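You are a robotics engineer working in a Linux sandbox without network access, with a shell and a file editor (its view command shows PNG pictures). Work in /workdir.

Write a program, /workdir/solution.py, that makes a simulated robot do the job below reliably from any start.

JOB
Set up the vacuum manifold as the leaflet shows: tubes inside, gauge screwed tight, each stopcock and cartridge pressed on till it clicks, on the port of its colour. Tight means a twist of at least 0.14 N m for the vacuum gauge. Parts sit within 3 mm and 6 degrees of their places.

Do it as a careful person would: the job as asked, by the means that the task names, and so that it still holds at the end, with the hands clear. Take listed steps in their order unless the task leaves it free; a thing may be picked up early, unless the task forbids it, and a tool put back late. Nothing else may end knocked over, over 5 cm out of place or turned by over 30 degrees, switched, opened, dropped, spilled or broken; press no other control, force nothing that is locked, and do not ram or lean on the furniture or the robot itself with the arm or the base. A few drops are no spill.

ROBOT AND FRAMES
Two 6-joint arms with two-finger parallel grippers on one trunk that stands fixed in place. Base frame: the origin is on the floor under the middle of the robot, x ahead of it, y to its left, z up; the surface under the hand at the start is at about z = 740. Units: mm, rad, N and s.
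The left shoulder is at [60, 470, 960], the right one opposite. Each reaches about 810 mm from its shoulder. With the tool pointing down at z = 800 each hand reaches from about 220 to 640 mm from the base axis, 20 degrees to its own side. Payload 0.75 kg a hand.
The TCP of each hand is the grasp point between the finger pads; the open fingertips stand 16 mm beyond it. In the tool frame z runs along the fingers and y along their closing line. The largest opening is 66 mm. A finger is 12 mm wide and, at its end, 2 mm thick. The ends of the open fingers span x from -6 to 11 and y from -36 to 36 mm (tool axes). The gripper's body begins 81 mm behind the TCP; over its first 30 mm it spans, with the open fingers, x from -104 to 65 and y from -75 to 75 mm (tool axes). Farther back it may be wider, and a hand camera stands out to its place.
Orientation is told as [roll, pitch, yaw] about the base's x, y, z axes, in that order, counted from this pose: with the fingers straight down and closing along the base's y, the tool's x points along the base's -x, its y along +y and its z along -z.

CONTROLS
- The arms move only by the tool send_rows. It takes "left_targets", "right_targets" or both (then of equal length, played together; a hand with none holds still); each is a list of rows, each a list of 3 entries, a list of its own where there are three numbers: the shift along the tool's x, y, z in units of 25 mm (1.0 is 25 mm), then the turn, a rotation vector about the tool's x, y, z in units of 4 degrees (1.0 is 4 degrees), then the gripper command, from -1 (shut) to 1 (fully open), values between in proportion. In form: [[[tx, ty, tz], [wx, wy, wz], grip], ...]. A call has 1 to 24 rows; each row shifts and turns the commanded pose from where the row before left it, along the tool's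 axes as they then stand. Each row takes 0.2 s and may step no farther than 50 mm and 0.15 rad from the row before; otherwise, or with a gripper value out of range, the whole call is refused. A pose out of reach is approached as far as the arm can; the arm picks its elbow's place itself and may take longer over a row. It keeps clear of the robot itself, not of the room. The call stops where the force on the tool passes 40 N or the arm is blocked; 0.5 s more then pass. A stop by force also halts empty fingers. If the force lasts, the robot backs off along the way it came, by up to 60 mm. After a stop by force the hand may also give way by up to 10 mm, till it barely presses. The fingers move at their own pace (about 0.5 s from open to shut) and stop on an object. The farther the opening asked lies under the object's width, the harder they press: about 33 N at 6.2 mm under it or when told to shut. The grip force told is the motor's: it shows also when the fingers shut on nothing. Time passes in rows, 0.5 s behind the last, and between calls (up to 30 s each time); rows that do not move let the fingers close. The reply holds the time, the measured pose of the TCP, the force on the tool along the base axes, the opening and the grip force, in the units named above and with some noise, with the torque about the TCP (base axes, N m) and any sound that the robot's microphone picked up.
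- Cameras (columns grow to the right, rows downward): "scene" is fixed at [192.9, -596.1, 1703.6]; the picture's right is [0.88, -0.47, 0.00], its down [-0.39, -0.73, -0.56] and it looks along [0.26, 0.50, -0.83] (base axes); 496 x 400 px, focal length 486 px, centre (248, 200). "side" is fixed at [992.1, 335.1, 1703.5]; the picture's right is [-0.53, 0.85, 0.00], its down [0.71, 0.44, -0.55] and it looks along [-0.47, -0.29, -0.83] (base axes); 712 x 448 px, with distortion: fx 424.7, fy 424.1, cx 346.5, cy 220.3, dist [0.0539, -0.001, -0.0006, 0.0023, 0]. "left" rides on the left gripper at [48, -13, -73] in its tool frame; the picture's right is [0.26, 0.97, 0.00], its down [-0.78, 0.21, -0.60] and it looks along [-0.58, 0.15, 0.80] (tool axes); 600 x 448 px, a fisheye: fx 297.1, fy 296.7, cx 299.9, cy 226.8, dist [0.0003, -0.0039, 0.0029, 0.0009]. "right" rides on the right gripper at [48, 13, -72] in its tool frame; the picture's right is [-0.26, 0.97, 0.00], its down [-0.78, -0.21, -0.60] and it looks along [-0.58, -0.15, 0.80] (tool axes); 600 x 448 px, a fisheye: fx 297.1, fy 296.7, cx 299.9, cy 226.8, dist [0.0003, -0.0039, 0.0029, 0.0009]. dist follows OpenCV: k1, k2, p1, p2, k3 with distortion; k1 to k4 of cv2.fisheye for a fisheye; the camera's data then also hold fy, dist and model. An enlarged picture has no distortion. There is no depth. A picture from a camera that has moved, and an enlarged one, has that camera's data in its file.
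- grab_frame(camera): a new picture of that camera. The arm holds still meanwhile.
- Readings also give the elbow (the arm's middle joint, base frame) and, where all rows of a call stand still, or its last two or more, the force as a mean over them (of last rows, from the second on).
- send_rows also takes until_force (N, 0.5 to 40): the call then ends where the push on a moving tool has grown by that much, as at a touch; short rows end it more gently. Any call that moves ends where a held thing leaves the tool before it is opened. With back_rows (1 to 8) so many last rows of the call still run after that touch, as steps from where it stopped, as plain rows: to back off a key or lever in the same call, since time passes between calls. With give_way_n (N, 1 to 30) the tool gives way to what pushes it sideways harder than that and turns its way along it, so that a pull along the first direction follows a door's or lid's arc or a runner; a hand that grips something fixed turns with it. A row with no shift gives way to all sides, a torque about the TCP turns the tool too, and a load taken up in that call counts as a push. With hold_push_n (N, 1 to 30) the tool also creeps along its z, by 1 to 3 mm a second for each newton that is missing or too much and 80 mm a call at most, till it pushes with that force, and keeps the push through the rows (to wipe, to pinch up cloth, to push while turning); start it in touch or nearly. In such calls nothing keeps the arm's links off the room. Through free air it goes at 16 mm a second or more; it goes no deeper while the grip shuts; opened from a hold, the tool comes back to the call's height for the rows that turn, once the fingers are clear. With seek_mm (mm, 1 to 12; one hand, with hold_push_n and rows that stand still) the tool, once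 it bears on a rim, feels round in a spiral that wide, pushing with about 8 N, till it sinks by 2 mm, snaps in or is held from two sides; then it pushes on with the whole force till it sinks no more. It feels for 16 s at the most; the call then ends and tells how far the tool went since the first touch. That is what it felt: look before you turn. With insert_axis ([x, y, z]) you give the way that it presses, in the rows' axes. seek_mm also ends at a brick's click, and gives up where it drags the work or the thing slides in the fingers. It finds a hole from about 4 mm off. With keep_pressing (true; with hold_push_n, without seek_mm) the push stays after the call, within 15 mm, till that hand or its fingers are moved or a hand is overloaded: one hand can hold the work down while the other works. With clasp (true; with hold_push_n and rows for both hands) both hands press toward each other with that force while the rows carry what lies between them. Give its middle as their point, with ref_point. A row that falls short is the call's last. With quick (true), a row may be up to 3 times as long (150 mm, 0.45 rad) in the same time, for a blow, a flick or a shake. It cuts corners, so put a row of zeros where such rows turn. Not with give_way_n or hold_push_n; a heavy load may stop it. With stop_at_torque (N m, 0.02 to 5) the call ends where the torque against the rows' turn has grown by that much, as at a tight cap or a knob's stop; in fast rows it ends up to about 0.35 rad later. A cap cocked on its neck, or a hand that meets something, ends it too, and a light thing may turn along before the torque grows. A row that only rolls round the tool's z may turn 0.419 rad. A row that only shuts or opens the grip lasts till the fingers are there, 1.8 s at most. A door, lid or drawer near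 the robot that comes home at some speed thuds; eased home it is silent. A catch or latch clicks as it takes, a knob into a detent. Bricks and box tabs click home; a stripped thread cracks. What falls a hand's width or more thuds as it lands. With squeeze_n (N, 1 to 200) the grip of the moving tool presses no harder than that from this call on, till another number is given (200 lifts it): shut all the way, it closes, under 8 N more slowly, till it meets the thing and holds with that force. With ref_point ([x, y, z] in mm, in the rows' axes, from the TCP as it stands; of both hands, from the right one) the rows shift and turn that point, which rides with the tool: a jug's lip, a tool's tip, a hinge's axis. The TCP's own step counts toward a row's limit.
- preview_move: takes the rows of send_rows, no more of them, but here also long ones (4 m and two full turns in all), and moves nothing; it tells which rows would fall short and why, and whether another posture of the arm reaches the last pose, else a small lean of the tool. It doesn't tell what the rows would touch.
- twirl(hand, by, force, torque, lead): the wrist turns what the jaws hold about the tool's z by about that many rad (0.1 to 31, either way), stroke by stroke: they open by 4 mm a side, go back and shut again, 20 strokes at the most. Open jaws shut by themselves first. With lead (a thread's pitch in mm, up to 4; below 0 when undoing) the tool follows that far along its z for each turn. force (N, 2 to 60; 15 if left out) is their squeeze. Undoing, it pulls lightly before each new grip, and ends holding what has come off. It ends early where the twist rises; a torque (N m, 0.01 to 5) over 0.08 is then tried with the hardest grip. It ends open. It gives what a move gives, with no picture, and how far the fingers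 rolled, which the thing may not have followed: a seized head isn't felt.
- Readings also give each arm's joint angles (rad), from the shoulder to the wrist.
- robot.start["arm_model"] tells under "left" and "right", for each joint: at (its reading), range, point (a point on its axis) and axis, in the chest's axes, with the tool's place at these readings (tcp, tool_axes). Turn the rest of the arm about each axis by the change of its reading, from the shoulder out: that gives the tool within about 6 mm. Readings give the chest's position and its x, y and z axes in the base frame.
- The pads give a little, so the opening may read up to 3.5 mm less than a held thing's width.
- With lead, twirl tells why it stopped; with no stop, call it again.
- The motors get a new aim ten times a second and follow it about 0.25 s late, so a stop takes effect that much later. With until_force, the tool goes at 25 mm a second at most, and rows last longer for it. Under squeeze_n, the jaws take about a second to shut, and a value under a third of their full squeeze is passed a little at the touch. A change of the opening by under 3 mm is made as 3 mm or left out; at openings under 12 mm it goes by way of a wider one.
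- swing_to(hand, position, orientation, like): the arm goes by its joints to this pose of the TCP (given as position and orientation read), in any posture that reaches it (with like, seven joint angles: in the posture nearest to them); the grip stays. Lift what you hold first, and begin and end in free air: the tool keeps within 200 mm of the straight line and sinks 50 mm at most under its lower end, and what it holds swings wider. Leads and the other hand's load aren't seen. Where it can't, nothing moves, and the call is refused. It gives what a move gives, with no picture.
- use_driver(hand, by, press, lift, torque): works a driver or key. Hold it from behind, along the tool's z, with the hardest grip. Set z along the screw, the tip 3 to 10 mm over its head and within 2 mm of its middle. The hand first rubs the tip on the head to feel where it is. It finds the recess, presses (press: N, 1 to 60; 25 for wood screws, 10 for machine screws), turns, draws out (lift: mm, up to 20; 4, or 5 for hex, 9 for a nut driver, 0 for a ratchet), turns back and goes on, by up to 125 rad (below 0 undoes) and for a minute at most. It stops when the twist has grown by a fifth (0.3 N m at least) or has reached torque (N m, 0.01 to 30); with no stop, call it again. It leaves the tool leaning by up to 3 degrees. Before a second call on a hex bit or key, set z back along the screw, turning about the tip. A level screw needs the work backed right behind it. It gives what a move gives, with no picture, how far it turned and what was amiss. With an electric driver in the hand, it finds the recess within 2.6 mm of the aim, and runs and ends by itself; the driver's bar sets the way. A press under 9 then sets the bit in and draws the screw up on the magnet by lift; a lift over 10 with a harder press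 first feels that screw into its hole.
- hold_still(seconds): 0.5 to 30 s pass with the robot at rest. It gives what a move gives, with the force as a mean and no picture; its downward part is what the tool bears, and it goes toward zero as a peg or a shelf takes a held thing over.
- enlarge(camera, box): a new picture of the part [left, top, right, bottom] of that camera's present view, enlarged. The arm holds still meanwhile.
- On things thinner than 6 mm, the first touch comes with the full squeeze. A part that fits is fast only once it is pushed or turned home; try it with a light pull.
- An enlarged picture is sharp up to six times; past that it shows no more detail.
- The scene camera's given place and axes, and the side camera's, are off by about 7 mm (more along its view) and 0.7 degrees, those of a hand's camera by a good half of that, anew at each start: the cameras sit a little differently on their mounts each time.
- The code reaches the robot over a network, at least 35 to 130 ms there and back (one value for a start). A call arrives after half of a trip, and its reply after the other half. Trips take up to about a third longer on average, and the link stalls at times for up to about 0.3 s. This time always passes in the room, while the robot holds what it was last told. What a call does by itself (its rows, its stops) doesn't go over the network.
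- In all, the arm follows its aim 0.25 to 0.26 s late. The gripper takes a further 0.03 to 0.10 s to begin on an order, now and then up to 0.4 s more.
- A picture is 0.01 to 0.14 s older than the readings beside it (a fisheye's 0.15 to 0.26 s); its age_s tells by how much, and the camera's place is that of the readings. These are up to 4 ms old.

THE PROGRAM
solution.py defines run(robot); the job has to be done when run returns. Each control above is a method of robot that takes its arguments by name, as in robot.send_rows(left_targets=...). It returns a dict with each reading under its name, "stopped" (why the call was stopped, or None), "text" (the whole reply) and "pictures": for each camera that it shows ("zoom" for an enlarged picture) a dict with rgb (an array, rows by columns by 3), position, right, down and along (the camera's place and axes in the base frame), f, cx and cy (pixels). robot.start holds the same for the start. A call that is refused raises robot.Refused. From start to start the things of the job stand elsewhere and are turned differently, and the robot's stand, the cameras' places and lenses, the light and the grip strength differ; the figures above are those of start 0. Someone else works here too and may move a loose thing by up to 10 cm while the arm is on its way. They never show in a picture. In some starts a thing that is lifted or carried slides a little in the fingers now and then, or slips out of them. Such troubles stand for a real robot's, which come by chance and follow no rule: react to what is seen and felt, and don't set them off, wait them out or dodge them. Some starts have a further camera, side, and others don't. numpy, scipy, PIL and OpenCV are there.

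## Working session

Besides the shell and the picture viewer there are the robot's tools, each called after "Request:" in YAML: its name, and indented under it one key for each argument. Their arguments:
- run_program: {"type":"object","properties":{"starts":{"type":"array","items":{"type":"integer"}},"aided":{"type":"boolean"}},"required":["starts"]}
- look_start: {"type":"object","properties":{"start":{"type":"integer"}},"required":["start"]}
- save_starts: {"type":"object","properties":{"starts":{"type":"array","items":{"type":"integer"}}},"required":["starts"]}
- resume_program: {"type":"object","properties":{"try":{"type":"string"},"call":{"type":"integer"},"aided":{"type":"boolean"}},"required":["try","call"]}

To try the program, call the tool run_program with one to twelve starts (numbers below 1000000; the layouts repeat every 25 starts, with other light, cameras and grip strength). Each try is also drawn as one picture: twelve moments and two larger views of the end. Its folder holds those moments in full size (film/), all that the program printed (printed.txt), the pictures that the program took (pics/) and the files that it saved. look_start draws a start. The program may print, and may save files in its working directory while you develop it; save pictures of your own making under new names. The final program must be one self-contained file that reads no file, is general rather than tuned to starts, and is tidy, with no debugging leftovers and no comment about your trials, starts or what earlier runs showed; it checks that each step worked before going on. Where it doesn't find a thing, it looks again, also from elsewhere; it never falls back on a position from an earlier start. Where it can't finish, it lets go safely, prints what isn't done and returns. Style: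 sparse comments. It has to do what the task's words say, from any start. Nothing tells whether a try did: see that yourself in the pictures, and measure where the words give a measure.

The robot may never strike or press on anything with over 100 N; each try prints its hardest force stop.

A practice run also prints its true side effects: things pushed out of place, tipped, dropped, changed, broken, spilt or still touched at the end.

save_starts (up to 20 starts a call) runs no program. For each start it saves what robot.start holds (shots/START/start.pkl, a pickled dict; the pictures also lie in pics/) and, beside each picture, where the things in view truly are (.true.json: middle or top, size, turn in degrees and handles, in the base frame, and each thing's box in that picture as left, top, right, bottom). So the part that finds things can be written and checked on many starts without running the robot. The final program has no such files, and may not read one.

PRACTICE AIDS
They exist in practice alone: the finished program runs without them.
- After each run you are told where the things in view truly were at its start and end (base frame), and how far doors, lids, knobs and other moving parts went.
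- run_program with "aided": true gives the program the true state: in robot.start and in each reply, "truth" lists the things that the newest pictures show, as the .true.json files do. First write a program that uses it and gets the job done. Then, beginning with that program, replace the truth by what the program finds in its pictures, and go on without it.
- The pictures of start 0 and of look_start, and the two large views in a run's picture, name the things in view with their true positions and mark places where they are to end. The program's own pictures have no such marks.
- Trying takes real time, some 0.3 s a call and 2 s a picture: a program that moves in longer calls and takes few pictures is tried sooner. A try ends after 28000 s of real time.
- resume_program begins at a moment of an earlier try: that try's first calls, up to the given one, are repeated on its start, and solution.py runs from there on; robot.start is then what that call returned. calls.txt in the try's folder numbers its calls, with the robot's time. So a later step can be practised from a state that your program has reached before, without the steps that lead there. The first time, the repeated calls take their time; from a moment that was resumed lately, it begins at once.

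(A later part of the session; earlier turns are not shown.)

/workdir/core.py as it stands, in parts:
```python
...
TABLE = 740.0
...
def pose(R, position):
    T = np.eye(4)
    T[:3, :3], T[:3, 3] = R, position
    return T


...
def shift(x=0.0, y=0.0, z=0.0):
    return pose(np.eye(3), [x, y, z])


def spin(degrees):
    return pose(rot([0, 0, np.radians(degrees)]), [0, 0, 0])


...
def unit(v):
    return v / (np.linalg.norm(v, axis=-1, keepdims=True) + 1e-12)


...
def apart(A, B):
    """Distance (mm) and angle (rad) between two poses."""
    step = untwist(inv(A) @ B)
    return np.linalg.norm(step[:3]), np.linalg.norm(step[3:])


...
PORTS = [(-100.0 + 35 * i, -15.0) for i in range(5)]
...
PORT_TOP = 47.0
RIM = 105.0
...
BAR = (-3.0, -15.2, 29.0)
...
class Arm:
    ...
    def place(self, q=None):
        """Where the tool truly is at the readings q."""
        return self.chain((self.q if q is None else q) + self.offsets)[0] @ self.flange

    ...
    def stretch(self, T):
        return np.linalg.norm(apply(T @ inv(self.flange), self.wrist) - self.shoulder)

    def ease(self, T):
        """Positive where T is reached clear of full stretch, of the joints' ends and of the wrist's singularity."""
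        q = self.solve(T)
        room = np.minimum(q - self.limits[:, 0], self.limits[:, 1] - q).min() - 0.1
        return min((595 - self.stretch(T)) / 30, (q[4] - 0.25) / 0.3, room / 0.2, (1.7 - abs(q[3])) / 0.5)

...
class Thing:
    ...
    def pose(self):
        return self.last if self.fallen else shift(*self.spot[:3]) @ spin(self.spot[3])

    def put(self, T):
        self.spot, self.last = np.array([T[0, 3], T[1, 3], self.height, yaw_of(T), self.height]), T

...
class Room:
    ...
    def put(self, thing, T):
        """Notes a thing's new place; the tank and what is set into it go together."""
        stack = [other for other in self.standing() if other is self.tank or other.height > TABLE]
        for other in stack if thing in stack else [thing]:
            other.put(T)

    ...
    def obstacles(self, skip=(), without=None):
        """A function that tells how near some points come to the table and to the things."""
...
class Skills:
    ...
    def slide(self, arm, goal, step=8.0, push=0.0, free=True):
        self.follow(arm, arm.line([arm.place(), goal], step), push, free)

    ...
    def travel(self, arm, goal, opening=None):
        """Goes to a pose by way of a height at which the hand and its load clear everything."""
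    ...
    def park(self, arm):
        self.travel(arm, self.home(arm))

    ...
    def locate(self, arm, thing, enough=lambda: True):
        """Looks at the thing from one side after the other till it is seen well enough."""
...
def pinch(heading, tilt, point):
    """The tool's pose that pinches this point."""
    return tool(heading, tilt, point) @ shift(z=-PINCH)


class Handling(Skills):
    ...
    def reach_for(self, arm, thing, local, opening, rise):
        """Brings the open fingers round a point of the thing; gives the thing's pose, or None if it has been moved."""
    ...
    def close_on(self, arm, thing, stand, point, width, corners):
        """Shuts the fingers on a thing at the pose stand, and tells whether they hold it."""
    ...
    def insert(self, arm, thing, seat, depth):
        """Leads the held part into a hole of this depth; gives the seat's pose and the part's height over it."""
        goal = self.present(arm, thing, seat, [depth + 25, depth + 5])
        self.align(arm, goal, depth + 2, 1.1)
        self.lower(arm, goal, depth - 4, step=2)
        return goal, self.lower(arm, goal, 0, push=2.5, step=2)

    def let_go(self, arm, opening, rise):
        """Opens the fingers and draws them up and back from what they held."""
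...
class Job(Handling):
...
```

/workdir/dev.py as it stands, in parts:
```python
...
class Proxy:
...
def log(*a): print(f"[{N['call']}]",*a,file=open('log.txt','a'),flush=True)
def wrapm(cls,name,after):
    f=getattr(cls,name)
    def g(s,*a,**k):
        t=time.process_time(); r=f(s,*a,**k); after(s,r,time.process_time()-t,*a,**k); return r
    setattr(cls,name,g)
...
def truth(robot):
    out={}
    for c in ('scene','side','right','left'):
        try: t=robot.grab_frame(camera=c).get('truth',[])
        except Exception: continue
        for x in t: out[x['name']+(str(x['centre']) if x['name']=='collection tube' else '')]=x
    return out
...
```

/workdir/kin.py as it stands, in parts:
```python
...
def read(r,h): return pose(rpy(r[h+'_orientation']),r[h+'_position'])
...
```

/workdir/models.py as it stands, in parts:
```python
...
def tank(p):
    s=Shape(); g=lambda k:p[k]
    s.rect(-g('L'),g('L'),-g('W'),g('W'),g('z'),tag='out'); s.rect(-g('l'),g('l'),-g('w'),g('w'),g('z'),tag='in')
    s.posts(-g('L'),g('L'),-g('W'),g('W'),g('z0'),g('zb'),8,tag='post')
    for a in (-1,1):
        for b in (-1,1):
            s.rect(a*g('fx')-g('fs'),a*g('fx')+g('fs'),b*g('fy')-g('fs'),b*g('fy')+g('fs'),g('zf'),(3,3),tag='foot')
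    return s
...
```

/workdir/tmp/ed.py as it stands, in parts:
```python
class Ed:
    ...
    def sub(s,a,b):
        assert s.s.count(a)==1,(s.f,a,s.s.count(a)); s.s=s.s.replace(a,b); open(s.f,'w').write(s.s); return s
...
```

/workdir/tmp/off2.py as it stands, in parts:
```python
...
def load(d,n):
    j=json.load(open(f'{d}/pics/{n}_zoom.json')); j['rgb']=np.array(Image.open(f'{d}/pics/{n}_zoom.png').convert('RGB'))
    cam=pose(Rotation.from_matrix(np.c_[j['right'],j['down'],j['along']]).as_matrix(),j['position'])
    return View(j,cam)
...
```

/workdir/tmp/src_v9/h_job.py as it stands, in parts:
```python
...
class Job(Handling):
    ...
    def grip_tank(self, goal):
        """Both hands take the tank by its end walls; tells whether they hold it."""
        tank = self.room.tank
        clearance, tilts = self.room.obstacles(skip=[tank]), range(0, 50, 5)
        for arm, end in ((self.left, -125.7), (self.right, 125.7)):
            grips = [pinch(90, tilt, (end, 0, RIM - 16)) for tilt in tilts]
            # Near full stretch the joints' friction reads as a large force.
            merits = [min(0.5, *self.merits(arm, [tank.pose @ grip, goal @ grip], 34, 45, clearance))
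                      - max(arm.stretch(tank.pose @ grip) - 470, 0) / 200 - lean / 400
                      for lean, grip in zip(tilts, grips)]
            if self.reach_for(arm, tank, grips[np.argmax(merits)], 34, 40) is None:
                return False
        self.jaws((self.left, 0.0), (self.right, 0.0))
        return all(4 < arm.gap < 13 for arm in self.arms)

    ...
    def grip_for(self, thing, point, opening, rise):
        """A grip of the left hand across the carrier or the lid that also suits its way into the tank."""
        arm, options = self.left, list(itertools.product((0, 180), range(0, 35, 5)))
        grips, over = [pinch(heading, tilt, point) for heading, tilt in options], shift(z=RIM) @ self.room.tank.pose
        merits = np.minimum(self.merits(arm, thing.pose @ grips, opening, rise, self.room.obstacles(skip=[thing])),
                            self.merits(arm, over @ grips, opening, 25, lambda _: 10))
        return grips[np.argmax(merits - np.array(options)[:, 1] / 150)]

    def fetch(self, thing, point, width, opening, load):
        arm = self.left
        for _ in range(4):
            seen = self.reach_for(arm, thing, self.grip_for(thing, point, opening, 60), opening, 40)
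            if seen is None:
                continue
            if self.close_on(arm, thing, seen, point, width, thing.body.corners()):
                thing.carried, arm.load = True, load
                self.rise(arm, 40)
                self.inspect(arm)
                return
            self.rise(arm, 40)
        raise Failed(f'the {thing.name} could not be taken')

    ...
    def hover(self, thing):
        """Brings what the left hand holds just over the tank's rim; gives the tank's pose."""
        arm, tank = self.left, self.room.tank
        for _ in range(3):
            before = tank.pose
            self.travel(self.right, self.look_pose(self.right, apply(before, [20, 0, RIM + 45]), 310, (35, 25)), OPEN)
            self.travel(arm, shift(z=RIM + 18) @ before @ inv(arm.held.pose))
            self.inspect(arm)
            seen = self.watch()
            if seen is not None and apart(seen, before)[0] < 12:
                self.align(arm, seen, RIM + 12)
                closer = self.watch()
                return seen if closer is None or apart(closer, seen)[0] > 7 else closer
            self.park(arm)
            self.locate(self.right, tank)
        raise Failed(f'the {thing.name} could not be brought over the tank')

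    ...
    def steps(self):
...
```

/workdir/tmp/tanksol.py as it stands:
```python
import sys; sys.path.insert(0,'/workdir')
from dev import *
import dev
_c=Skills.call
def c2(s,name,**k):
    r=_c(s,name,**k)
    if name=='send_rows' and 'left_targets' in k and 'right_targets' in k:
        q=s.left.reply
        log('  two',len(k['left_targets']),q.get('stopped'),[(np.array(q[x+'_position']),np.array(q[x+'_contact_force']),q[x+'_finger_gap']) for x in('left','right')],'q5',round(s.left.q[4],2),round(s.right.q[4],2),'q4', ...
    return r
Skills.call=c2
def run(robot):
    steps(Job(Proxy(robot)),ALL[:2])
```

```bash
cd /workdir && cat src/e_room.py; sed -n 47,150p src/g_handling.py
```

```text
# ---------------------------------------------------------------- the room

class Thing:
    """A thing with the parts that stand in it; spot is its x, y, z and yaw. It stands level unless it has fallen."""

    def __init__(self, name, body, turns=360, pitch=0):
        self.name, self.body, self.turns, self.pitch = name, body, turns, pitch
        self.parts, self.slots, self.hues, self.order = {}, {}, {}, None
        self.spot, self.last, self.height, self.carried, self.fallen = None, None, TABLE, False, False
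        self.middle = shift(z=(body.points[:, 2].max() + body.points[:, 2].min()) / 2)

    @property
    def pose(self):
        return self.last if self.fallen else shift(*self.spot[:3]) @ spin(self.spot[3])

    def put(self, T):
        self.spot, self.last = np.array([T[0, 3], T[1, 3], self.height, yaw_of(T), self.height]), T

    def stand(self, T, height):
        self.height, self.carried, self.fallen = height, False, False
        self.put(T)

    def drop(self, T):
        self.height, self.carried, self.fallen = TABLE, False, True
        self.put(T)

    def rests(self):
        """The ways in which it may lie turned after a fall."""
        tilts = [tip(lean) for lean in (0, -10, 10, -22, 22)] + [spin(90) @ tip(lean) @ spin(-90) for lean in (-20, 20)]
        return [spin(self.spot[3] + yaw) @ tilt for yaw in range(-32, 33, 8) for tilt in tilts]

    def credit(self, view, X):
        return 1.0

    def shape(self, without=None):
        shape = Shape().add(self.body)
        for key, (kind, position) in self.parts.items():
            if key != without:
                shape.add(kind.shape, *position)
        return shape

    def fill(self, kind):
        self.slots.update({(kind.name, i): (kind, (x, 0, kind.foot)) for i, x in enumerate(kind.slots)})
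        self.parts = dict(self.slots)
        return self


class Part(Thing):
    """A part that is out of its rack."""

    def __init__(self, kind):
        super().__init__(kind.name, kind.shape)
        self.kind = kind

    def rests(self):
        return [tip(0), tip(180)] + [spin(yaw) @ tip(lean) for yaw in range(0, 360, 12) for lean in (52, 90)]

    def credit(self, view, X):
        """Tells the part from other things, and one end from the other, by which of its bands show colour."""
        credit = 1.0
        for z, radius, vivid in self.kind.bands:
            ring = Shape(1).ring(z, radius).points
            ring = ring[~self.body.hides(ring, inv(X)[:3, 3], -2)] * [0.85, 0.85, 1]
            colour = view.colour(apply(X, ring)) if len(ring) > 10 else None
            credit *= 0.7 if colour is None else (saturation(colour) > 0.25) == vivid
        return credit


class Held:
    """What a hand holds: the thing, where it stood, its pose in the tool's frame, and the point that is pinched."""

    def __init__(self, thing, origin, held_pose, point, corners):
        self.thing, self.name, self.shape = thing, thing.name, thing.body
        self.pose, self.point, self.corners = held_pose, point, corners
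        self.origin, self.last, self.cover, self.fast, self.lost = origin, origin, thing.body.opaque(), False, False


class Room:
    """What is known of the things, and the sightings from which their places and the arms' errors are estimated."""

    def __init__(self, arms):
        self.arms, self.sightings = arms, []
        self.tank = Thing('tank', tank_shape(), 180)
        self.carrier = Thing('tube carrier', carrier_shape(), 360, 35)
        self.lid = Thing('lid', lid_shape(), 360, 35)
        self.tubes = Thing('tube rack', rack_shape(-105, 105, 32.5), 180, 40).fill(TUBE)
        self.cocks = Thing('stopcock rack', rack_shape(-103, 167, 16), 360, 40).fill(STOPCOCK).fill(GAUGE)
        self.cartridges = Thing('cartridge rack', rack_shape(-105, 105, 27.6), 180, 40).fill(CARTRIDGE)
        self.things = [self.tank, self.carrier, self.lid, self.cocks, self.cartridges, self.tubes]
        self.part = None  # the part that is out of its rack and not yet in its place

    def standing(self):
        things = self.things + [self.part] * bool(self.part and self.part.fallen)
        return [thing for thing in things if thing.spot is not None and not thing.carried]

    def lying(self, thing, place):
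        """Poses in which a fallen thing may lie at this place: on the table, or in or on the tank."""
        turns = [R @ inv(thing.middle) for R in thing.rests()]
        by_tank = (np.abs(apply(inv(self.tank.pose), [*place, 0])[:2]) < [150, 80]).all()
        return [shift(*place, TABLE + support - apply(R, thing.body.points)[:, 2].min()) @ R
                for R in turns for support in ((5, 45, 85, 120) if by_tank else [0])]

    def put(self, thing, T):
        """Notes a thing's new place; the tank and what is set into it go together."""
        stack = [other for other in self.standing() if other is self.tank or other.height > TABLE]
        for other in stack if thing in stack else [thing]:
            other.put(T)

    def forget(self, thing):
        self.sightings = [sighting for sighting in self.sightings if sighting[2] is not thing.spot]
        thing.spot, thing.hues = None, {}

    def vacant(self, thing, T):
        """Whether the thing could stand at T without running through another."""
        middle = apply(T, [(x, 0, 0) for x in (-80, 0, 80)])
        return not any((np.abs(apply(inv(other.pose), middle)[:, :2]) < [100, 30]).all(1).any()
                       for other in self.standing() if other is not thing and other.height == thing.height)

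    def possible(self, thing, eye, T):
        """Whether a fallen thing can lie at T: over the table, and not in line with a like part in its place."""
        sight = unit((T @ thing.middle)[:3, 3] - eye)
        return apply(T, thing.body.points)[:, 2].min() > TABLE - 14 and all(
            np.linalg.norm(np.cross((other.pose @ shift(*position) @ thing.middle)[:3, 3] - eye, sight)) > 9
            for other in self.standing() for kind, position in other.parts.values() if kind.shape is thing.body)

    def obstacles(self, skip=(), without=None):
        """A function that tells how near some points come to the table and to the things."""
        solids = [(inv(thing.pose), thing.shape(without)) for thing in self.standing() if thing not in skip]

        def clearance(points, table=True):
            least = points[:, 2].min() - TABLE if table else np.inf
            for T, shape in solids:
                local = apply(T, points)
                near = local[(np.abs(local - [20, 0, 60]) < [200, 110, 130]).all(1)]
                if len(near):
                    least = min(least, shape.distance(near))
            return least
        return clearance

    def record(self, arm, thing, fit):
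        spread = np.linalg.inv(fit.info + np.diag([1e-4] * 3 + [1] * 3)) + np.diag([1.0] * 3 + [0.003 ** 2] * 3)
        self.sightings = self.sightings[-89:] + [(arm, arm.q.copy(), thing.spot, fit.X, np.linalg.inv(spread))]
        self.calibrate()

    def calibrate(self):
        spots = list({id(spot): spot for _, _, spot, _, _ in self.sightings}.values())
        column = {id(spot): 12 * len(self.arms) + 4 * i for i, spot in enumerate(spots)}
        sigma = np.r_[([0.015] * 6 + [4.0] * 3 + [0.025] * 3) * len(self.arms), [1e3, 1e3, 1.5, 1e2] * len(spots)]
        for round_ in range(4):
            state = [np.r_[arm.offsets, untwist(arm.flange)] for arm in self.arms]
            state += [[0, 0, spot[2] - spot[4], 0] for spot in spots]
            normal, pull = np.diag(sigma ** -2), -np.concatenate(state) / sigma ** 2
            for arm, q, spot, X, weight in self.sightings:
                T, axes, pivots = arm.chain(q + arm.offsets)
                T = T @ arm.flange
                stand = shift(*spot[:3]) @ spin(spot[3])
                error = untwist(inv(T @ arm.lens @ X) @ stand)
                turns = np.vstack([axes, np.zeros((3, 3)), T[:3, :3].T])
                moves = np.cross(turns, spot[:3] - np.vstack([pivots, np.tile(T[:3, 3], (6, 1))]))
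                moves[6:9] = T[:3, :3].T
                turns = np.vstack([-turns, np.zeros((3, 3)), np.radians(UP)])
                moves = np.vstack([-moves, np.eye(3), np.zeros(3)])
                slopes = np.c_[moves @ stand[:3, :3], turns @ stand[:3, :3]]
                if round_:
                    weight = weight / (1 + error @ weight @ error / 12)
                index = np.r_[12 * self.arms.index(arm) + np.arange(12), column[id(spot)] + np.arange(4)]
                normal[np.ix_(index, index)] += slopes @ weight @ slopes.T
                pull[index] -= slopes @ weight @ error
            step = np.linalg.solve(normal, pull)
            for i, arm in enumerate(self.arms):
                arm.offsets = arm.offsets + step[12 * i:12 * i + 6]
                arm.flange = arm.flange @ twist(step[12 * i + 6:12 * i + 12])
            for spot in spots:
                spot[:4] += step[column[id(spot)]:column[id(spot)] + 4]


    def close_on(self, arm, thing, stand, point, width, corners):
        """Shuts the fingers on a thing at the pose stand, and tells whether they hold it."""
        self.jaws((arm, 0.0))
        if not width - 5 < arm.gap < width + 4:
            self.jaws((arm, width + 12))
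            return False
        held = inv(arm.place()) @ stand
        arm.held = Held(thing, stand, shift(y=-apply(held, point)[1]) @ held, point, corners)
        return True

    def rise(self, arm, height, step=8.0):
        here = arm.place()
        self.slide(arm, self.raised(arm, here, here[2, 3] + height), step, free=False)

    def back_off(self, arm):
        """Rises till the hand and what it holds are clear of everything."""
        clearance, points, here = self.room.obstacles(), arm.outline(), arm.place()
        heights = range(0, 161, 20)
        self.rise(arm, next((h for h in heights if clearance(apply(shift(z=h) @ here, points)) > 15), heights[-1]))

    def inspect(self, arm, view=None):
        """Measures how the held thing sits in the fingers; tells whether it was seen there."""
        held = arm.held
        if view is None:
            view = self.picture(arm, apply(inv(arm.lens) @ held.pose, held.corners))
        view.blockers = view.blockers[:1]
        across = unit(held.pose[1, :3] * [1, 1, 0])
        frame = pose(np.c_[np.cross(across, UP), across, UP], held.point)
        moves = [range(-8, 9, 2), [0], range(-16, 11, 2), [0], np.arange(-0.3, 0.31, 0.04), [0]]
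        fit = refit(view, held.shape, inv(arm.lens) @ held.pose, (3, 0.6, 3, 0.015, 0.06, 0.015), moves, frame)
        if fit.score < 0.55 or fit.count < 20:
            return False
        turn = lever_turn(view, fit.X) if held.shape is STOPCOCK.shape else None
        held.pose = arm.lens @ fit.X @ spin(turn or 0.0)
        return True

    def present(self, arm, thing, seat, heights):
        """Brings the held thing over its seat in the other, lower after each look; gives the seat's pose."""
        steady = False
        for leeway in (7, 12, 20):
            goal = thing.pose @ seat
            for i, height in enumerate(heights):
                over = shift(z=height) @ goal @ inv(arm.held.pose)
                if i:
                    self.slide(arm, over, step=5)
                else:
                    self.travel(arm, over)
                self.inspect(arm)
                seen = self.measure(arm, thing)
                if not i and (not steady if seen is None else apart(seen @ seat, goal)[0] > leeway):
                    break
                goal = goal if seen is None else seen @ seat
            else:
                return goal
            steady = apart(self.locate(arm, thing) @ seat, goal)[0] < 4
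        raise Failed(f'the {thing.name} is not seen past the {arm.held.name}')

    def align(self, arm, goal, height, tolerance=1.0):
        self.settle(arm, shift(z=height) @ goal @ inv(arm.held.pose), arm.held.pose[:3, 3], tolerance)

    def height_over(self, arm, goal):
        return (inv(goal) @ arm.place() @ arm.held.pose)[2, 3]

    def lower(self, arm, goal, height, push=0.0, step=4.0):
        """Moves the held thing straight to a height over the goal; gives the height that it got to."""
        path = arm.line([arm.place(), shift(z=height) @ goal @ inv(arm.held.pose)], step)
        self.follow(arm, path + path[-1:], np.r_[np.linspace(arm.push, push, len(path)), push], free=False)
        return self.height_over(arm, goal)

    def insert(self, arm, thing, seat, depth):
        """Leads the held part into a hole of this depth; gives the seat's pose and the part's height over it."""
        goal = self.present(arm, thing, seat, [depth + 25, depth + 5])
        self.align(arm, goal, depth + 2, 1.1)
        self.lower(arm, goal, depth - 4, step=2)
        return goal, self.lower(arm, goal, 0, push=2.5, step=2)

    def let_go(self, arm, opening, rise):
        """Opens the fingers and draws them up and back from what they held."""
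        arm.load, arm.held = 0.0, None
        self.jaws((arm, arm.grip))
        here = arm.place()
        self.jaws((arm, opening))
        back = here @ shift(z=-rise / 2)
        self.follow(arm, arm.line([here, back, self.raised(arm, back, here[2, 3] + rise)], 6), free=False)

    def set_down(self, arm, goal):
        thing = arm.held.thing
        self.travel(arm, shift(z=40) @ goal @ inv(arm.held.pose))
        self.inspect(arm)
        self.align(arm, goal, 32)
        with suppress(Stopped):
            self.lower(arm, goal, -1, push=1.5)
        thing.drop(goal)
        self.let_go(arm, min(arm.gap + 16, OPEN), 60)

    @staticmethod
    def landings(part, grip, tilt):
        """Poses of a part on the table near its place, as the tool sets it down at this tilt."""
        spots = sorted(itertools.product(range(300, 561, 40), range(-460, -139, 40)),
                       key=lambda spot: np.linalg.norm(spot - part.spot[:2]))
        for spot, heading in itertools.product(spots, range(-180, 180, 30)):
            T = pinch(heading, tilt, (*spot, TABLE)) @ inv(grip)
            yield shift(z=TABLE - apply(T, part.kind.corners)[:, 2].min()) @ T
```

View /workdir/runs/049_start20/film.png

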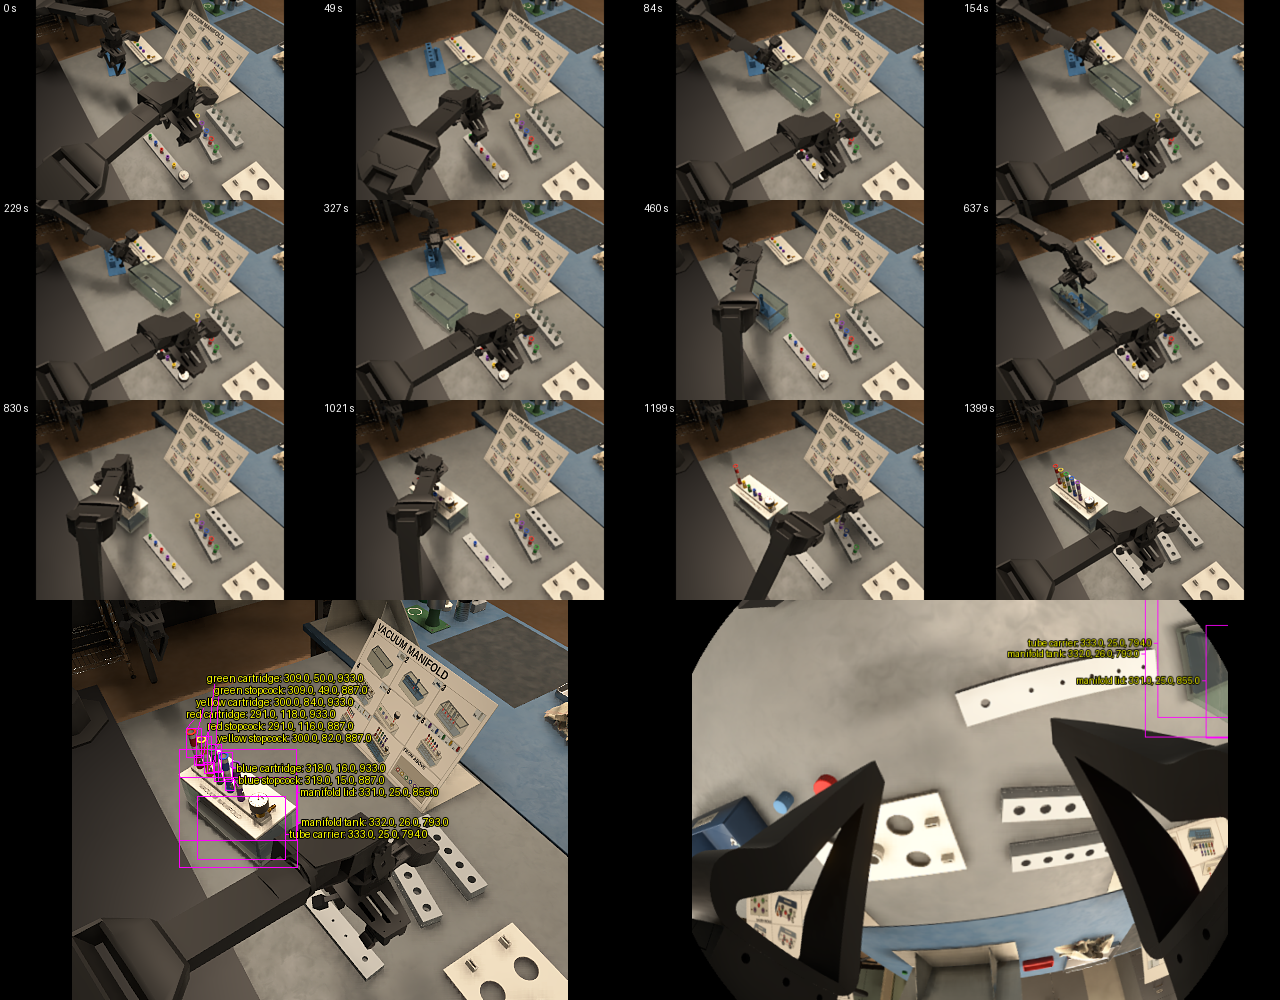

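```bash
cd /workdir && cp tmp/tanksol.py solution.py && python3 - <<'EOF'
import glob,re,numpy as np
v=[]
for f in sorted(glob.glob('runs/0[34]*/log.txt')):
    a=[np.hypot(*[float(x) for x in m.replace(' ','').split(',')[:2]]) for m in re.findall(r"'vs tank', array\(\[([^\]]*)\]",open(f).read())]
    if a: v.append((round(max(a),1),f[5:-8]))
print(len(v),sorted(v)[::-1][:12],np.median([x[0] for x in v]))
EOF
```

```text
46 [(np.float64(6.1), '035_start81'), (np.float64(4.6), '041_start108'), (np.float64(4.6), '041_start106'), (np.float64(4.5), '037_start102'), (np.float64(4.3), '035_start83'), (np.float64(4.2), '040_start84'), (np.float64(3.6), '030_start35'), (np.float64(3.5), '041_start111'), (np.float64(3.5), '037_start86'), (np.float64(3.2), '040_start86'), (np.float64(3.1), '035_start82'), (np.float64(3.0), '040_start87')] 2.5
```

Request:
run_program:
  starts: [20]
  aided: true

```text
start 20: the program ran to its end; ended at 143 s after 70 calls; force stops 0; side effects: none; picture: runs/050_start20/film.png
truly, at the start (base frame, mm): manifold tank middle [525.0, 44.0, 793.0], turned -80.0 degrees; tube carrier middle [457.0, 372.0, 786.0], turned -106.0 degrees; manifold lid middle [635.0, 360.0, 763.0], turned -90.0 degrees; collection tube middle [677.0, -227.0, 787.0], turned -95.0 degrees; collection tube middle [674.0, -267.0, 787.0], turned -95.0 degrees; collection tube middle [671.0, -307.0, 787.0], turned -95.0 degrees; collection tube middle [668.0, -347.0, 787.0], turned -95.0 degrees; collection tube middle [665.0, -387.0, 787.0], turned -95.0 degrees; red stopcock middle [376.0, -268.0, 764.0], turned -85.0 degrees; red cartridge middle [556.0, -347.0, 782.0], turned -101.0 degrees; yellow stopcock middle [383.0, -347.0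, 764.0], turned -85.0 degrees; yellow cartridge middle [578.0, -229.0, 782.0], turned -101.0 degrees; green stopcock middle [370.0, -188.0, 764.0], turned -85.0 degrees; green cartridge middle [548.0, -387.0, 782.0], turned -101.0 degrees; blue stopcock middle [373.0, -228.0, 764.0], turned -85.0 degrees; blue cartridge middle [563.0, -308.0, 782.0], turned -101.0 degrees
truly, at the end (base frame, mm): manifold tank middle [314.0, 25.0, 793.0], turned -79.0 degrees; tube carrier middle [457.0, 372.0, 786.0], turned -106.0 degrees; manifold lid middle [635.0, 360.0, 763.0], turned -90.0 degrees; collection tube middle [677.0, -227.0, 787.0], turned -95.0 degrees; collection tube middle [674.0, -267.0, 787.0], turned -95.0 degrees; collection tube middle [671.0, -307.0, 787.0], turned -95.0 degrees; collection tube middle [668.0, -347.0, 787.0], turned -95.0 degrees; collection tube middle [665.0, -387.0, 787.0], turned -95.0 degrees; red stopcock middle [376.0, -268.0, 764.0], turned -85.0 degrees; red cartridge middle [556.0, -347.0, 782.0], turned -101.0 degrees; yellow stopcock middle [383.0, -347.0, 764.0], turned -85.0 degrees; yellow cartridge middle [578.0, -229.0, 782.0], turned -101.0 degrees; green stopcock middle [370.0, -188.0, 764.0], turned -85.0 degrees; green cartridge middle [548.0, -387.0, 782.0], turned -101.0 degrees; blue stopcock middle [373.0, -228.0, 764.0], turned -85.0 degrees; blue cartridge middle [563.0, -308.0, 782.0], turned -101.0 degrees
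JUDGE ('BAD', 18, ['tube carrier', 'manifold lid', 'vacuum gauge unseen', 'red stopcock', 'red cartridge']) worst 563.4 mm 27 deg yaws [-6.0, -6.0, -6.0, -6.0] calls 70
```

```bash
cd /workdir && grep -E "tank|lens|calib" runs/050_start20/log.txt | grep -v -E "best|judge" | cut -c1-200; python3 - <<'EOF'
import glob,re,numpy as np
v=[]
for f in sorted(glob.glob('/workdir/runs/0[345]*/log.txt')):
    s=open(f).read(); i=s.find('===== draw_tank')
    if i<0: continue
    s=s[i:]; L=None
    for m in re.finditer(r"measure (left|right) tank \(array\(\[([^\]]*)\]",s):
        p=np.array([float(x) for x in m[2].split(',')])
        if m[1]=='left': L=p
        else: v.append((round(float(np.linalg.norm((p-L)[:2])),1),f[14:-8])); break
print(len(v),sorted(v)[::-1][:12],np.median([x[0] for x in v]))
EOF
```

```text
[5] lens left True 0.99 [ 47.7 -11.3 -78.7] [-31.  -24.1  72.4] 0.1s
[7] hunt left tank None all 0.31/0.74 0.31/0.71 0.57/0.88 0.48/0.74 0.24/0.83 0.35/0.69 0.34/0.69 0.27/0.92 0.4s
[11] hunt left tank None all 0.44/0.70 0.33/0.89 0.44/0.43 0.42/0.62 0.41/0.71 0.27/0.68 0.37/0.70 0.37/0.69 0.5s
[15] hunt left tank (array([527.3,  30.4, 739.7]), -80.2, 'lean 0.8', '0.97 0.65') all 0.97/0.65 0.73/0.70 0.59/0.81 0.75/0.68 0.58/0.86 0.28/0.93 0.39/0.71 0.40/0.89 0.5s
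[17] measure left tank (array([522.5,  22.8, 739.8]), -81.8, 'lean 0.4') sc 0.97 sh 0.81 n 464 d [ 3.9 -0.1  0.1] [ 0.5 -0.5 -0.6] 0.1s
[19] measure left tank (array([521.1,  22. , 739.7]), -82.0, 'lean 0.3') sc 0.97 sh 0.84 n 482 d [ 1.   0.3 -0. ] [ 0.3 -0.2 -0.3] 0.1s
[22] lens right True 1.00 [ 39.9   9.6 -69.5] [-25.7 -33.4 100.8] 0.1s
[41] measure right tank (array([531.9,  37.3, 739.4]), -80.3, 'lean 0.3') sc 0.92 sh 0.71 n 347 d [-28.3   5.3   0.1] [0.2 0.5 2.6] 0.6s
[42] ===== draw_tank
[42] tank_place [320.  20. 740.] -80.0 1.0s
[44] measure left tank (array([530.3,  38. , 740.8]), -80.7, 'lean 0.1') sc 0.87 sh 0.46 n 208 d [ 3.2 -1.6  4.7] [ 0.1 -0.7 -0.9] 0.5s
[47] measure left tank (array([532.3,  38.9, 739.6]), -80.9, 'lean 0.2') sc 0.81 sh 0.42 n 156 d [0.4 3.  0.3] [ 0.1 -0.2 -0.2] 0.5s
[50] measure right tank (array([530.2,  38.2, 739.5]), -80.6, 'lean 0.2') sc 0.96 sh 0.36 n 193 d [-0.7 -3.2  0.4] [-0.   0.4  0.5] 0.3s
[53] measure right tank (array([529.5,  37.8, 739.9]), -80.6, 'lean 0.3') sc 0.79 sh 0.31 n 111 d [ 0.2 -0.8  0.8] [0.5 0.  0.1] 0.4s
[66] measure left tank (array([319.5,  19.7, 740. ]), -79.9, 'lean 0.2') sc 0.94 sh 0.77 n 430 d [ 0.7  2.  -0.1] [0.3 0.  0.1] 0.1s
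[66] tank_place [320.  20. 740.] -80.0 0.9s
[66] checkpoint draw_tank
[66] calib left [ 1.7  0.1 -0.7 -6.5 -1.3  0.2] [ 4.   2.3 -0.9] [1.  0.  0.5]
[66] calib right [-1.4 -0.   0.4  1.9  0.1 -0. ] [ 1.2 -0.4 -2.8] [-0.   0.1 -0. ]
[66] thing tank [319.4  19.7 740.  -79.9 740. ]
48 [(4.1, '037_start101'), (4.1, '035_start82'), (3.3, '040_start87'), (3.2, '030_start53'), (3.1, '041_start105'), (3.0, '044_start17'), (3.0, '035_start83'), (3.0, '034_start61'), (2.7, '030_start50'), (2.5, '041_start107'), (2.4, '040_start102'), (2.4, '037_start87')] 1.85
```

```bash
cd /workdir && cat > tmp/reach.py <<'EOF'
import sys; sys.path.insert(0,'/workdir')
import pickle, numpy as np
from core import *
class R:
    start=pickle.load(open('/workdir/shots/0/start.pkl','rb'))
job=Job(R()); L,Rr=job.arms
print('links',L.links)
for x,y,yaw in ((621,379,-88),(635,360,-90),(642,392,-87),(660,380,-90),(710,395,-92),(740,390,-90),(700,290,-95),(700,460,-85)):
    T=shift(x,y,TABLE)@spin(yaw)
    print('lid',x,y,round(min(L.stretch(T@pinch(h,t,BAR)) for h in (0,180) for t in range(0,35,5))),[(t,round(L.stretch(T@pinch(90,t,(5,-15,44.5)))),round(L.ease(T@pinch(90,t,(5,-15,44.5))),1),round(L.ease(shift(-100,0,0)@T@pinch(90,t,(5,-15,44.5))),1)) for t in (30,40,45,50)])
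rng=np.random.default_rng(0); n=3000
S=[]
for _ in range(n):
    a=rng.uniform(0,6.28); d=rng.uniform(50,100)
    T=shift(rng.uniform(458,540)+d*np.cos(a),rng.uniform(0,75)+d*np.sin(a),TABLE)@spin(rng.uniform(-115,-62))
    S.append([max(arm.stretch(T@pinch(90,t,(e,-y,RIM-z))) for arm,e in ((L,-125.7),(Rr,125.7))) for t,y,z in ((35,0,16),(45,0,16),(55,5,10))])
S=np.array(S)
for lim in (550,570,590,600): print(lim,(S>lim).mean(0).round(3))
EOF
python3 tmp/reach.py
```

```text
links [305.84077557 300.01448298 199.72185659]
lid 621 379 542 [(30, 452, np.float64(0.4), np.float64(-0.1)), (40, 423, np.float64(-0.2), np.float64(-0.9)), (45, 410, np.float64(-0.6), np.float64(-1.4)), (50, 399, np.float64(-1.4), np.float64(-1.7))]
lid 635 360 560 [(30, 469, np.float64(0.5), np.float64(-0.1)), (40, 439, np.float64(-0.2), np.float64(-0.7)), (45, 427, np.float64(-0.3), np.float64(-1.3)), (50, 416, np.float64(-1.2), np.float64(-1.6))]
lid 642 392 562 [(30, 470, np.float64(0.5), np.float64(-0.1)), (40, 441, np.float64(-0.2), np.float64(-0.8)), (45, 428, np.float64(-0.3), np.float64(-1.4)), (50, 417, np.float64(-1.2), np.float64(-1.7))]
lid 660 380 585 [(30, 488, np.float64(0.6), np.float64(-0.1)), (40, 459, np.float64(-0.2), np.float64(-0.7)), (45, 446, np.float64(-0.3), np.float64(-1.5)), (50, 435, np.float64(-1.2), np.float64(-1.8))]
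lid 710 395 637 [(30, 534, np.float64(1.1), np.float64(0.2)), (40, 505, np.float64(0.1), np.float64(-0.5)), (45, 491, np.float64(-0.4), np.float64(-1.6)), (50, 480, np.float64(-0.6), np.float64(-2.1))]
lid 740 390 665 [(30, 566, np.float64(0.6), np.float64(0.4)), (40, 536, np.float64(0.4), np.float64(-0.3)), (45, 523, np.float64(-0.0), np.float64(-0.6)), (50, 511, np.float64(-0.4), np.float64(-1.6))]
lid 700 290 638 [(30, 548, np.float64(1.0), np.float64(0.4)), (40, 519, np.float64(0.3), np.float64(-0.1)), (45, 506, np.float64(-0.0), np.float64(-0.4)), (50, 495, np.float64(-0.2), np.float64(-1.1))]
lid 700 460 621 [(30, 521, np.float64(0.9), np.float64(0.1)), (40, 491, np.float64(-0.0), np.float64(-0.5)), (45, 478, np.float64(-0.4), np.float64(-1.7)), (50, 466, np.float64(-0.9), np.float64(-2.1))]
550 [0.306 0.187 0.109]
570 [0.174 0.09  0.047]
590 [0.077 0.03  0.014]
600 [0.047 0.015 0.007]
```

```bash
cd /workdir && PYTHONPATH=tmp python3 - <<'EOF'
from ed import Ed
e=Ed('src/h_job.py')
e.sub('''            if self.reach_for(arm, tank, grips[np.argmax(merits)], 34, 40) is None:
                return False
''','''            before, grip = tank.pose, grips[np.argmax(merits)]
            seen = self.reach_for(arm, tank, grip, 34, 40)
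            # The two hands may still disagree a little on where the tank is.
            if seen is None and (apart(before, tank.pose)[0] > 35 or self.reach_for(arm, tank, grip, 34, 40) is None):
                return False
''')
e.sub('''    def fetch(self, thing, point, width, opening, load):
        arm = self.left
        for _ in range(4):
            seen = self.reach_for(arm, thing, self.grip_for(thing, point, opening, 60), opening, 40)
''','''    def draw_lid(self, distance):
        """Slides the lid toward the left shoulder by its middle port, which a leaning hand reaches from farther off."""
        arm, lid = self.left, self.room.lid
        port, clearance = (*PORTS[3], PORT_TOP - 2.5), self.room.obstacles(skip=[lid])
        step = shift(*distance * unit((arm.shoulder - lid.pose[:3, 3]) * [1, 1, 0]))
        grips = [pinch(heading, tilt, port) for heading in (90, -90) for tilt in range(15, 45, 5)]
        merits = np.minimum(*(self.merits(arm, T @ grips, 27, 40, clearance) for T in (lid.pose, step @ lid.pose)))
        seen = self.reach_for(arm, lid, grips[merits.argmax()], 27, 40)
        if seen is None:
            return
        if self.close_on(arm, lid, seen, port, 17, [port]):
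            self.slide(arm, step @ arm.place(), step=5, free=False)
            lid.put(arm.place() @ arm.held.pose)
        self.let_go(arm, 27, 50)

    def fetch(self, thing, point, width, opening, load):
        arm = self.left
        for _ in range(5):
            grip = self.grip_for(thing, point, opening, 60)
            if thing is self.room.lid and arm.stretch(thing.pose @ grip) > 580:
                self.draw_lid(arm.stretch(thing.pose @ grip) - 545)
                continue
            seen = self.reach_for(arm, thing, grip, opening, 40)
''')
e.sub('''        for _ in range(3):
            before = tank.pose
            self.travel(self.right''','''        for leeway in (12, 20, 30):
            before = tank.pose
            self.travel(self.right''')
e.sub("apart(seen, before)[0] < 12:","apart(seen, before)[0] < leeway:")
EOF
./build.sh; awk 'length>120' core.py; cat > tmp/farlid.py <<'EOF'
import sys; sys.path.insert(0,'/workdir')
from dev import *
def push_out(job):
    lid=job.room.lid; rng=np.random.default_rng(int(lid.spot[0]*100))
    job.locate(job.left,lid)
    x0=lid.spot[0]; job.draw_lid(-rng.uniform(60,105)); job.park(job.left)
    log('PUSHED',x0,lid.spot); print('pushed',lid.spot[:2].round(), truth(job.robot).get('manifold lid',{}).get('centre'))
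Job.push_out=push_out
wrapm(Job,'draw_lid',lambda s,r,t,d:log('draw_lid',d,s.room.lid.spot))
def run(robot):
    steps(Job(Proxy(robot)),['prepare','draw_tank','put_carrier','push_out','put_lid'])
EOF
cp tmp/farlid.py solution.py
```

```text
(no output)
```

Request:
run_program:
  starts: [24,20,22,14]
  aided: true

```text
start 24: the program ran to its end; ended at 287 s after 144 calls; force stops 0; side effects: none; picture: runs/051_start24/film.png
truly, at the start (base frame, mm): manifold tank middle [509.0, 47.0, 793.0], turned -93.0 degrees; tube carrier middle [428.0, 326.0, 786.0], turned -102.0 degrees; manifold lid middle [622.0, 361.0, 763.0], turned -92.0 degrees; collection tube middle [737.0, -236.0, 787.0], turned -124.0 degrees; collection tube middle [715.0, -269.0, 787.0], turned -124.0 degrees; collection tube middle [693.0, -303.0, 787.0], turned -124.0 degrees; collection tube middle [671.0, -336.0, 787.0], turned -124.0 degrees; collection tube middle [648.0, -369.0, 787.0], turned -124.0 degrees; red stopcock middle [380.0, -207.0, 764.0], turned -66.0 degrees; red cartridge middle [561.0, -336.0, 782.0], turned -93.0 degrees; yellow stopcock middle [413.0, -280.0, 764.0], turned -66.0 degrees; yellow cartridge middle [568.0, -216.0, 782.0], turned -93.0 degrees; green stopcock middle [348.0, -134.0, 764.0], turned -66.0 degrees; green cartridge middle [559.0, -376.0, 782.0], turned -93.0 degrees; blue stopcock middle [364.0, -170.0, 764.0], turned -66.0 degrees; blue cartridge middle [564.0, -296.0, 782.0], turned -93.0 degrees
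truly, at the end (base frame, mm): manifold tank middle [370.0, 28.0, 793.0], turned -61.0 degrees; tube carrier middle [368.0, 27.0, 794.0], turned -61.0 degrees; manifold lid middle [370.0, 27.0, 855.0], turned -61.0 degrees; collection tube middle [737.0, -236.0, 787.0], turned -124.0 degrees; collection tube middle [715.0, -269.0, 787.0], turned -124.0 degrees; collection tube middle [693.0, -303.0, 787.0], turned -124.0 degrees; collection tube middle [671.0, -336.0, 787.0], turned -124.0 degrees; collection tube middle [648.0, -369.0, 787.0], turned -124.0 degrees; red stopcock middle [380.0, -207.0, 764.0], turned -66.0 degrees; red cartridge middle [561.0, -336.0, 782.0], turned -93.0 degrees; yellow stopcock middle [413.0, -280.0, 764.0], turned -66.0 degrees; yellow cartridge middle [568.0, -216.0, 782.0], turned -93.0 degrees; green stopcock middle [348.0, -134.0, 764.0], turned -66.0 degrees; green cartridge middle [559.0, -376.0, 782.0], turned -93.0 degrees; blue stopcock middle [364.0, -170.0, 764.0], turned -66.0 degrees; blue cartridge middle [564.0, -296.0, 782.0], turned -93.0 degrees
pushed [653. 410.] [659.0, 403.0, 763.0]
JUDGE ('BAD', 16, ['vacuum gauge unseen', 'red stopcock', 'red cartridge', 'yellow stopcock', 'yellow cartridge']) worst 549.7 mm 5 deg yaws [-5.0, -5.0, -5.0, -5.0] calls 144

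start 20: the program ran to its end; ended at 851 s after 523 calls; force stops 0; side effects: none; picture: runs/051_start20/film.png
truly, at the start (base frame, mm): manifold tank middle [525.0, 44.0, 793.0], turned -80.0 degrees; tube carrier middle [457.0, 372.0, 786.0], turned -106.0 degrees; manifold lid middle [635.0, 360.0, 763.0], turned -90.0 degrees; collection tube middle [677.0, -227.0, 787.0], turned -95.0 degrees; collection tube middle [674.0, -267.0, 787.0], turned -95.0 degrees; collection tube middle [671.0, -307.0, 787.0], turned -95.0 degrees; collection tube middle [668.0, -347.0, 787.0], turned -95.0 degrees; collection tube middle [665.0, -387.0, 787.0], turned -95.0 degrees; red stopcock middle [376.0, -268.0, 764.0], turned -85.0 degrees; red cartridge middle [556.0, -347.0, 782.0], turned -101.0 degrees; yellow stopcock middle [383.0, -347.0, 764.0], turned -85.0 degrees; yellow cartridge middle [578.0, -229.0, 782.0], turned -101.0 degrees; green stopcock middle [370.0, -188.0, 764.0], turned -85.0 degrees; green cartridge middle [548.0, -387.0, 782.0], turned -101.0 degrees; blue stopcock middle [373.0, -228.0, 764.0], turned -85.0 degrees; blue cartridge middle [563.0, -308.0, 782.0], turned -101.0 degrees
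truly, at the end (base frame, mm): manifold tank middle [311.0, 25.0, 793.0], turned -80.0 degrees; tube carrier middle [309.0, 22.0, 794.0], turned -80.0 degrees; manifold lid middle [612.0, 362.0, 763.0], turned -94.0 degrees; collection tube middle [677.0, -227.0, 787.0], turned -95.0 degrees; collection tube middle [674.0, -267.0, 787.0], turned -95.0 degrees; collection tube middle [671.0, -307.0, 787.0], turned -95.0 degrees; collection tube middle [668.0, -347.0, 787.0], turned -95.0 degrees; collection tube middle [665.0, -387.0, 787.0], turned -95.0 degrees; red stopcock middle [376.0, -268.0, 764.0], turned -85.0 degrees; red cartridge middle [556.0, -347.0, 782.0], turned -101.0 degrees; yellow stopcock middle [383.0, -347.0, 764.0], turned -85.0 degrees; yellow cartridge middle [578.0, -229.0, 782.0], turned -101.0 degrees; green stopcock middle [370.0, -188.0, 764.0], turned -85.0 degrees; green cartridge middle [548.0, -387.0, 782.0], turned -101.0 degrees; blue stopcock middle [373.0, -228.0, 764.0], turned -85.0 degrees; blue cartridge middle [563.0, -308.0, 782.0], turned -101.0 degrees
pushed [716. 337.] [707.0, 346.0, 763.0]
Trying again: the lid does not go into the tank
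Trying again: the lid does not go into the tank
Trying again: the lid does not go into the tank
Trying again: the lid does not go into the tank
AT put_lid 498 ~~~^^^^^^^^^^^^^^^^^^^^^^^^^^^^^^^^^^^^^
  File "/workdir/core.py", line 1652, in set_in
    raise Failed(f'the {thing.name} does not go into the tank')
core.Failed: the lid does not go into the tank

JUDGE ('BAD', 18, ['tube carrier', 'manifold lid', 'vacuum gauge unseen', 'red stopcock', 'red cartridge']) worst 564.5 mm 14 deg yaws [-5.0, -5.0, -5.0, -5.0] calls 523

start 22: the program ran to its end; ended at 288 s after 168 calls; force stops 0; side effects: none; picture: runs/051_start22/film.png
truly, at the start (base frame, mm): manifold tank middle [528.0, 58.0, 793.0], turned -74.0 degrees; tube carrier middle [436.0, 342.0, 786.0], turned -96.0 degrees; manifold lid middle [642.0, 392.0, 763.0], turned -87.0 degrees; collection tube middle [663.0, -259.0, 787.0], turned -92.0 degrees; collection tube middle [662.0, -299.0, 787.0], turned -92.0 degrees; collection tube middle [661.0, -339.0, 787.0], turned -92.0 degrees; collection tube middle [659.0, -379.0, 787.0], turned -92.0 degrees; collection tube middle [658.0, -419.0, 787.0], turned -92.0 degrees; red stopcock middle [410.0, -273.0, 764.0], turned -108.0 degrees; red cartridge middle [568.0, -325.0, 782.0], turned -98.0 degrees; yellow stopcock middle [385.0, -349.0, 764.0], turned -108.0 degrees; yellow cartridge middle [584.0, -206.0, 782.0], turned -98.0 degrees; green stopcock middle [434.0, -197.0, 764.0], turned -108.0 degrees; green cartridge middle [562.0, -365.0, 782.0], turned -98.0 degrees; blue stopcock middle [422.0, -235.0, 764.0], turned -108.0 degrees; blue cartridge middle [573.0, -286.0, 782.0], turned -98.0 degrees
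truly, at the end (base frame, mm): manifold tank middle [335.0, 18.0, 793.0], turned -76.0 degrees; tube carrier middle [337.0, 21.0, 794.0], turned -76.0 degrees; manifold lid middle [804.0, 402.0, 763.0], turned -89.0 degrees; collection tube middle [663.0, -259.0, 787.0], turned -92.0 degrees; collection tube middle [662.0, -299.0, 787.0], turned -92.0 degrees; collection tube middle [661.0, -339.0, 787.0], turned -92.0 degrees; collection tube middle [659.0, -379.0, 787.0], turned -92.0 degrees; collection tube middle [658.0, -419.0, 787.0], turned -92.0 degrees; red stopcock middle [410.0, -273.0, 764.0], turned -108.0 degrees; red cartridge middle [568.0, -325.0, 782.0], turned -98.0 degrees; yellow stopcock middle [385.0, -349.0, 764.0], turned -108.0 degrees; yellow cartridge middle [584.0, -206.0, 782.0], turned -98.0 degrees; green stopcock middle [434.0, -197.0, 764.0], turned -108.0 degrees; green cartridge middle [562.0, -365.0, 782.0], turned -98.0 degrees; blue stopcock middle [422.0, -235.0, 764.0], turned -108.0 degrees; blue cartridge middle [573.0, -286.0, 782.0], turned -98.0 degrees
pushed [740. 380.] [733.0, 381.0, 763.0]
Trying again: the left hand cannot reach [791. 396. 834.]
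Trying again: the left hand cannot reach [791. 396. 834.]
Trying again: the left hand cannot reach [791. 396. 834.]
Trying again: the left hand cannot reach [791. 396. 834.]
AT put_lid 156         ~^^^^^^^^^^
  File "/workdir/core.py", line 965, in travel
    raise Failed(f'the {arm.side} hand cannot reach {goal[:3, 3].round()}')
core.Failed: the left hand cannot reach [791. 396. 834.]

JUDGE ('BAD', 18, ['tube carrier', 'manifold lid', 'vacuum gauge unseen', 'red stopcock', 'red cartridge']) worst 613.2 mm 32 deg yaws [-32.0, -32.0, -32.0, -32.0] calls 168

start 14: the program ran to its end; ended at 342 s after 160 calls; force stops 0; side effects: none; picture: runs/051_start14/film.png
truly, at the start (base frame, mm): manifold tank middle [498.0, 0.0, 793.0], turned -87.0 degrees; tube carrier middle [403.0, 314.0, 786.0], turned -114.0 degrees; manifold lid middle [628.0, 343.0, 763.0], turned -89.0 degrees; collection tube middle [656.0, -163.0, 787.0], turned -97.0 degrees; collection tube middle [652.0, -203.0, 787.0], turned -97.0 degrees; collection tube middle [647.0, -243.0, 787.0], turned -97.0 degrees; collection tube middle [643.0, -283.0, 787.0], turned -97.0 degrees; collection tube middle [638.0, -322.0, 787.0], turned -97.0 degrees; red stopcock middle [356.0, -253.0, 764.0], turned -68.0 degrees; red cartridge middle [558.0, -309.0, 782.0], turned -97.0 degrees; yellow stopcock middle [386.0, -327.0, 764.0], turned -68.0 degrees; yellow cartridge middle [572.0, -190.0, 782.0], turned -97.0 degrees; green stopcock middle [326.0, -179.0, 764.0], turned -68.0 degrees; green cartridge middle [553.0, -349.0, 782.0], turned -97.0 degrees; blue stopcock middle [341.0, -216.0, 764.0], turned -68.0 degrees; blue cartridge middle [563.0, -270.0, 782.0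], turned -97.0 degrees
truly, at the end (base frame, mm): manifold tank middle [332.0, 18.0, 793.0], turned -70.0 degrees; tube carrier middle [329.0, 17.0, 794.0], turned -70.0 degrees; manifold lid middle [333.0, 18.0, 855.0], turned -70.0 degrees; collection tube middle [656.0, -163.0, 787.0], turned -97.0 degrees; collection tube middle [652.0, -203.0, 787.0], turned -97.0 degrees; collection tube middle [647.0, -243.0, 787.0], turned -97.0 degrees; collection tube middle [643.0, -283.0, 787.0], turned -97.0 degrees; collection tube middle [638.0, -322.0, 787.0], turned -97.0 degrees; red stopcock middle [356.0, -253.0, 764.0], turned -68.0 degrees; red cartridge middle [558.0, -309.0, 782.0], turned -97.0 degrees; yellow stopcock middle [386.0, -327.0, 764.0], turned -68.0 degrees; yellow cartridge middle [572.0, -190.0, 782.0], turned -97.0 degrees; green stopcock middle [326.0, -179.0, 764.0], turned -68.0 degrees; green cartridge middle [553.0, -349.0, 782.0], turned -97.0 degrees; blue stopcock middle [341.0, -216.0, 764.0], turned -68.0 degrees; blue cartridge middle [563.0, -270.0, 782.0], turned -97.0 degrees
pushed [709. 328.] [702.0, 327.0, 763.0]
JUDGE ('BAD', 16, ['vacuum gauge unseen', 'red stopcock', 'red cartridge', 'yellow stopcock', 'yellow cartridge']) worst 520.7 mm 2 deg yaws [2.0, 2.0, 2.0, 2.0] calls 160
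```

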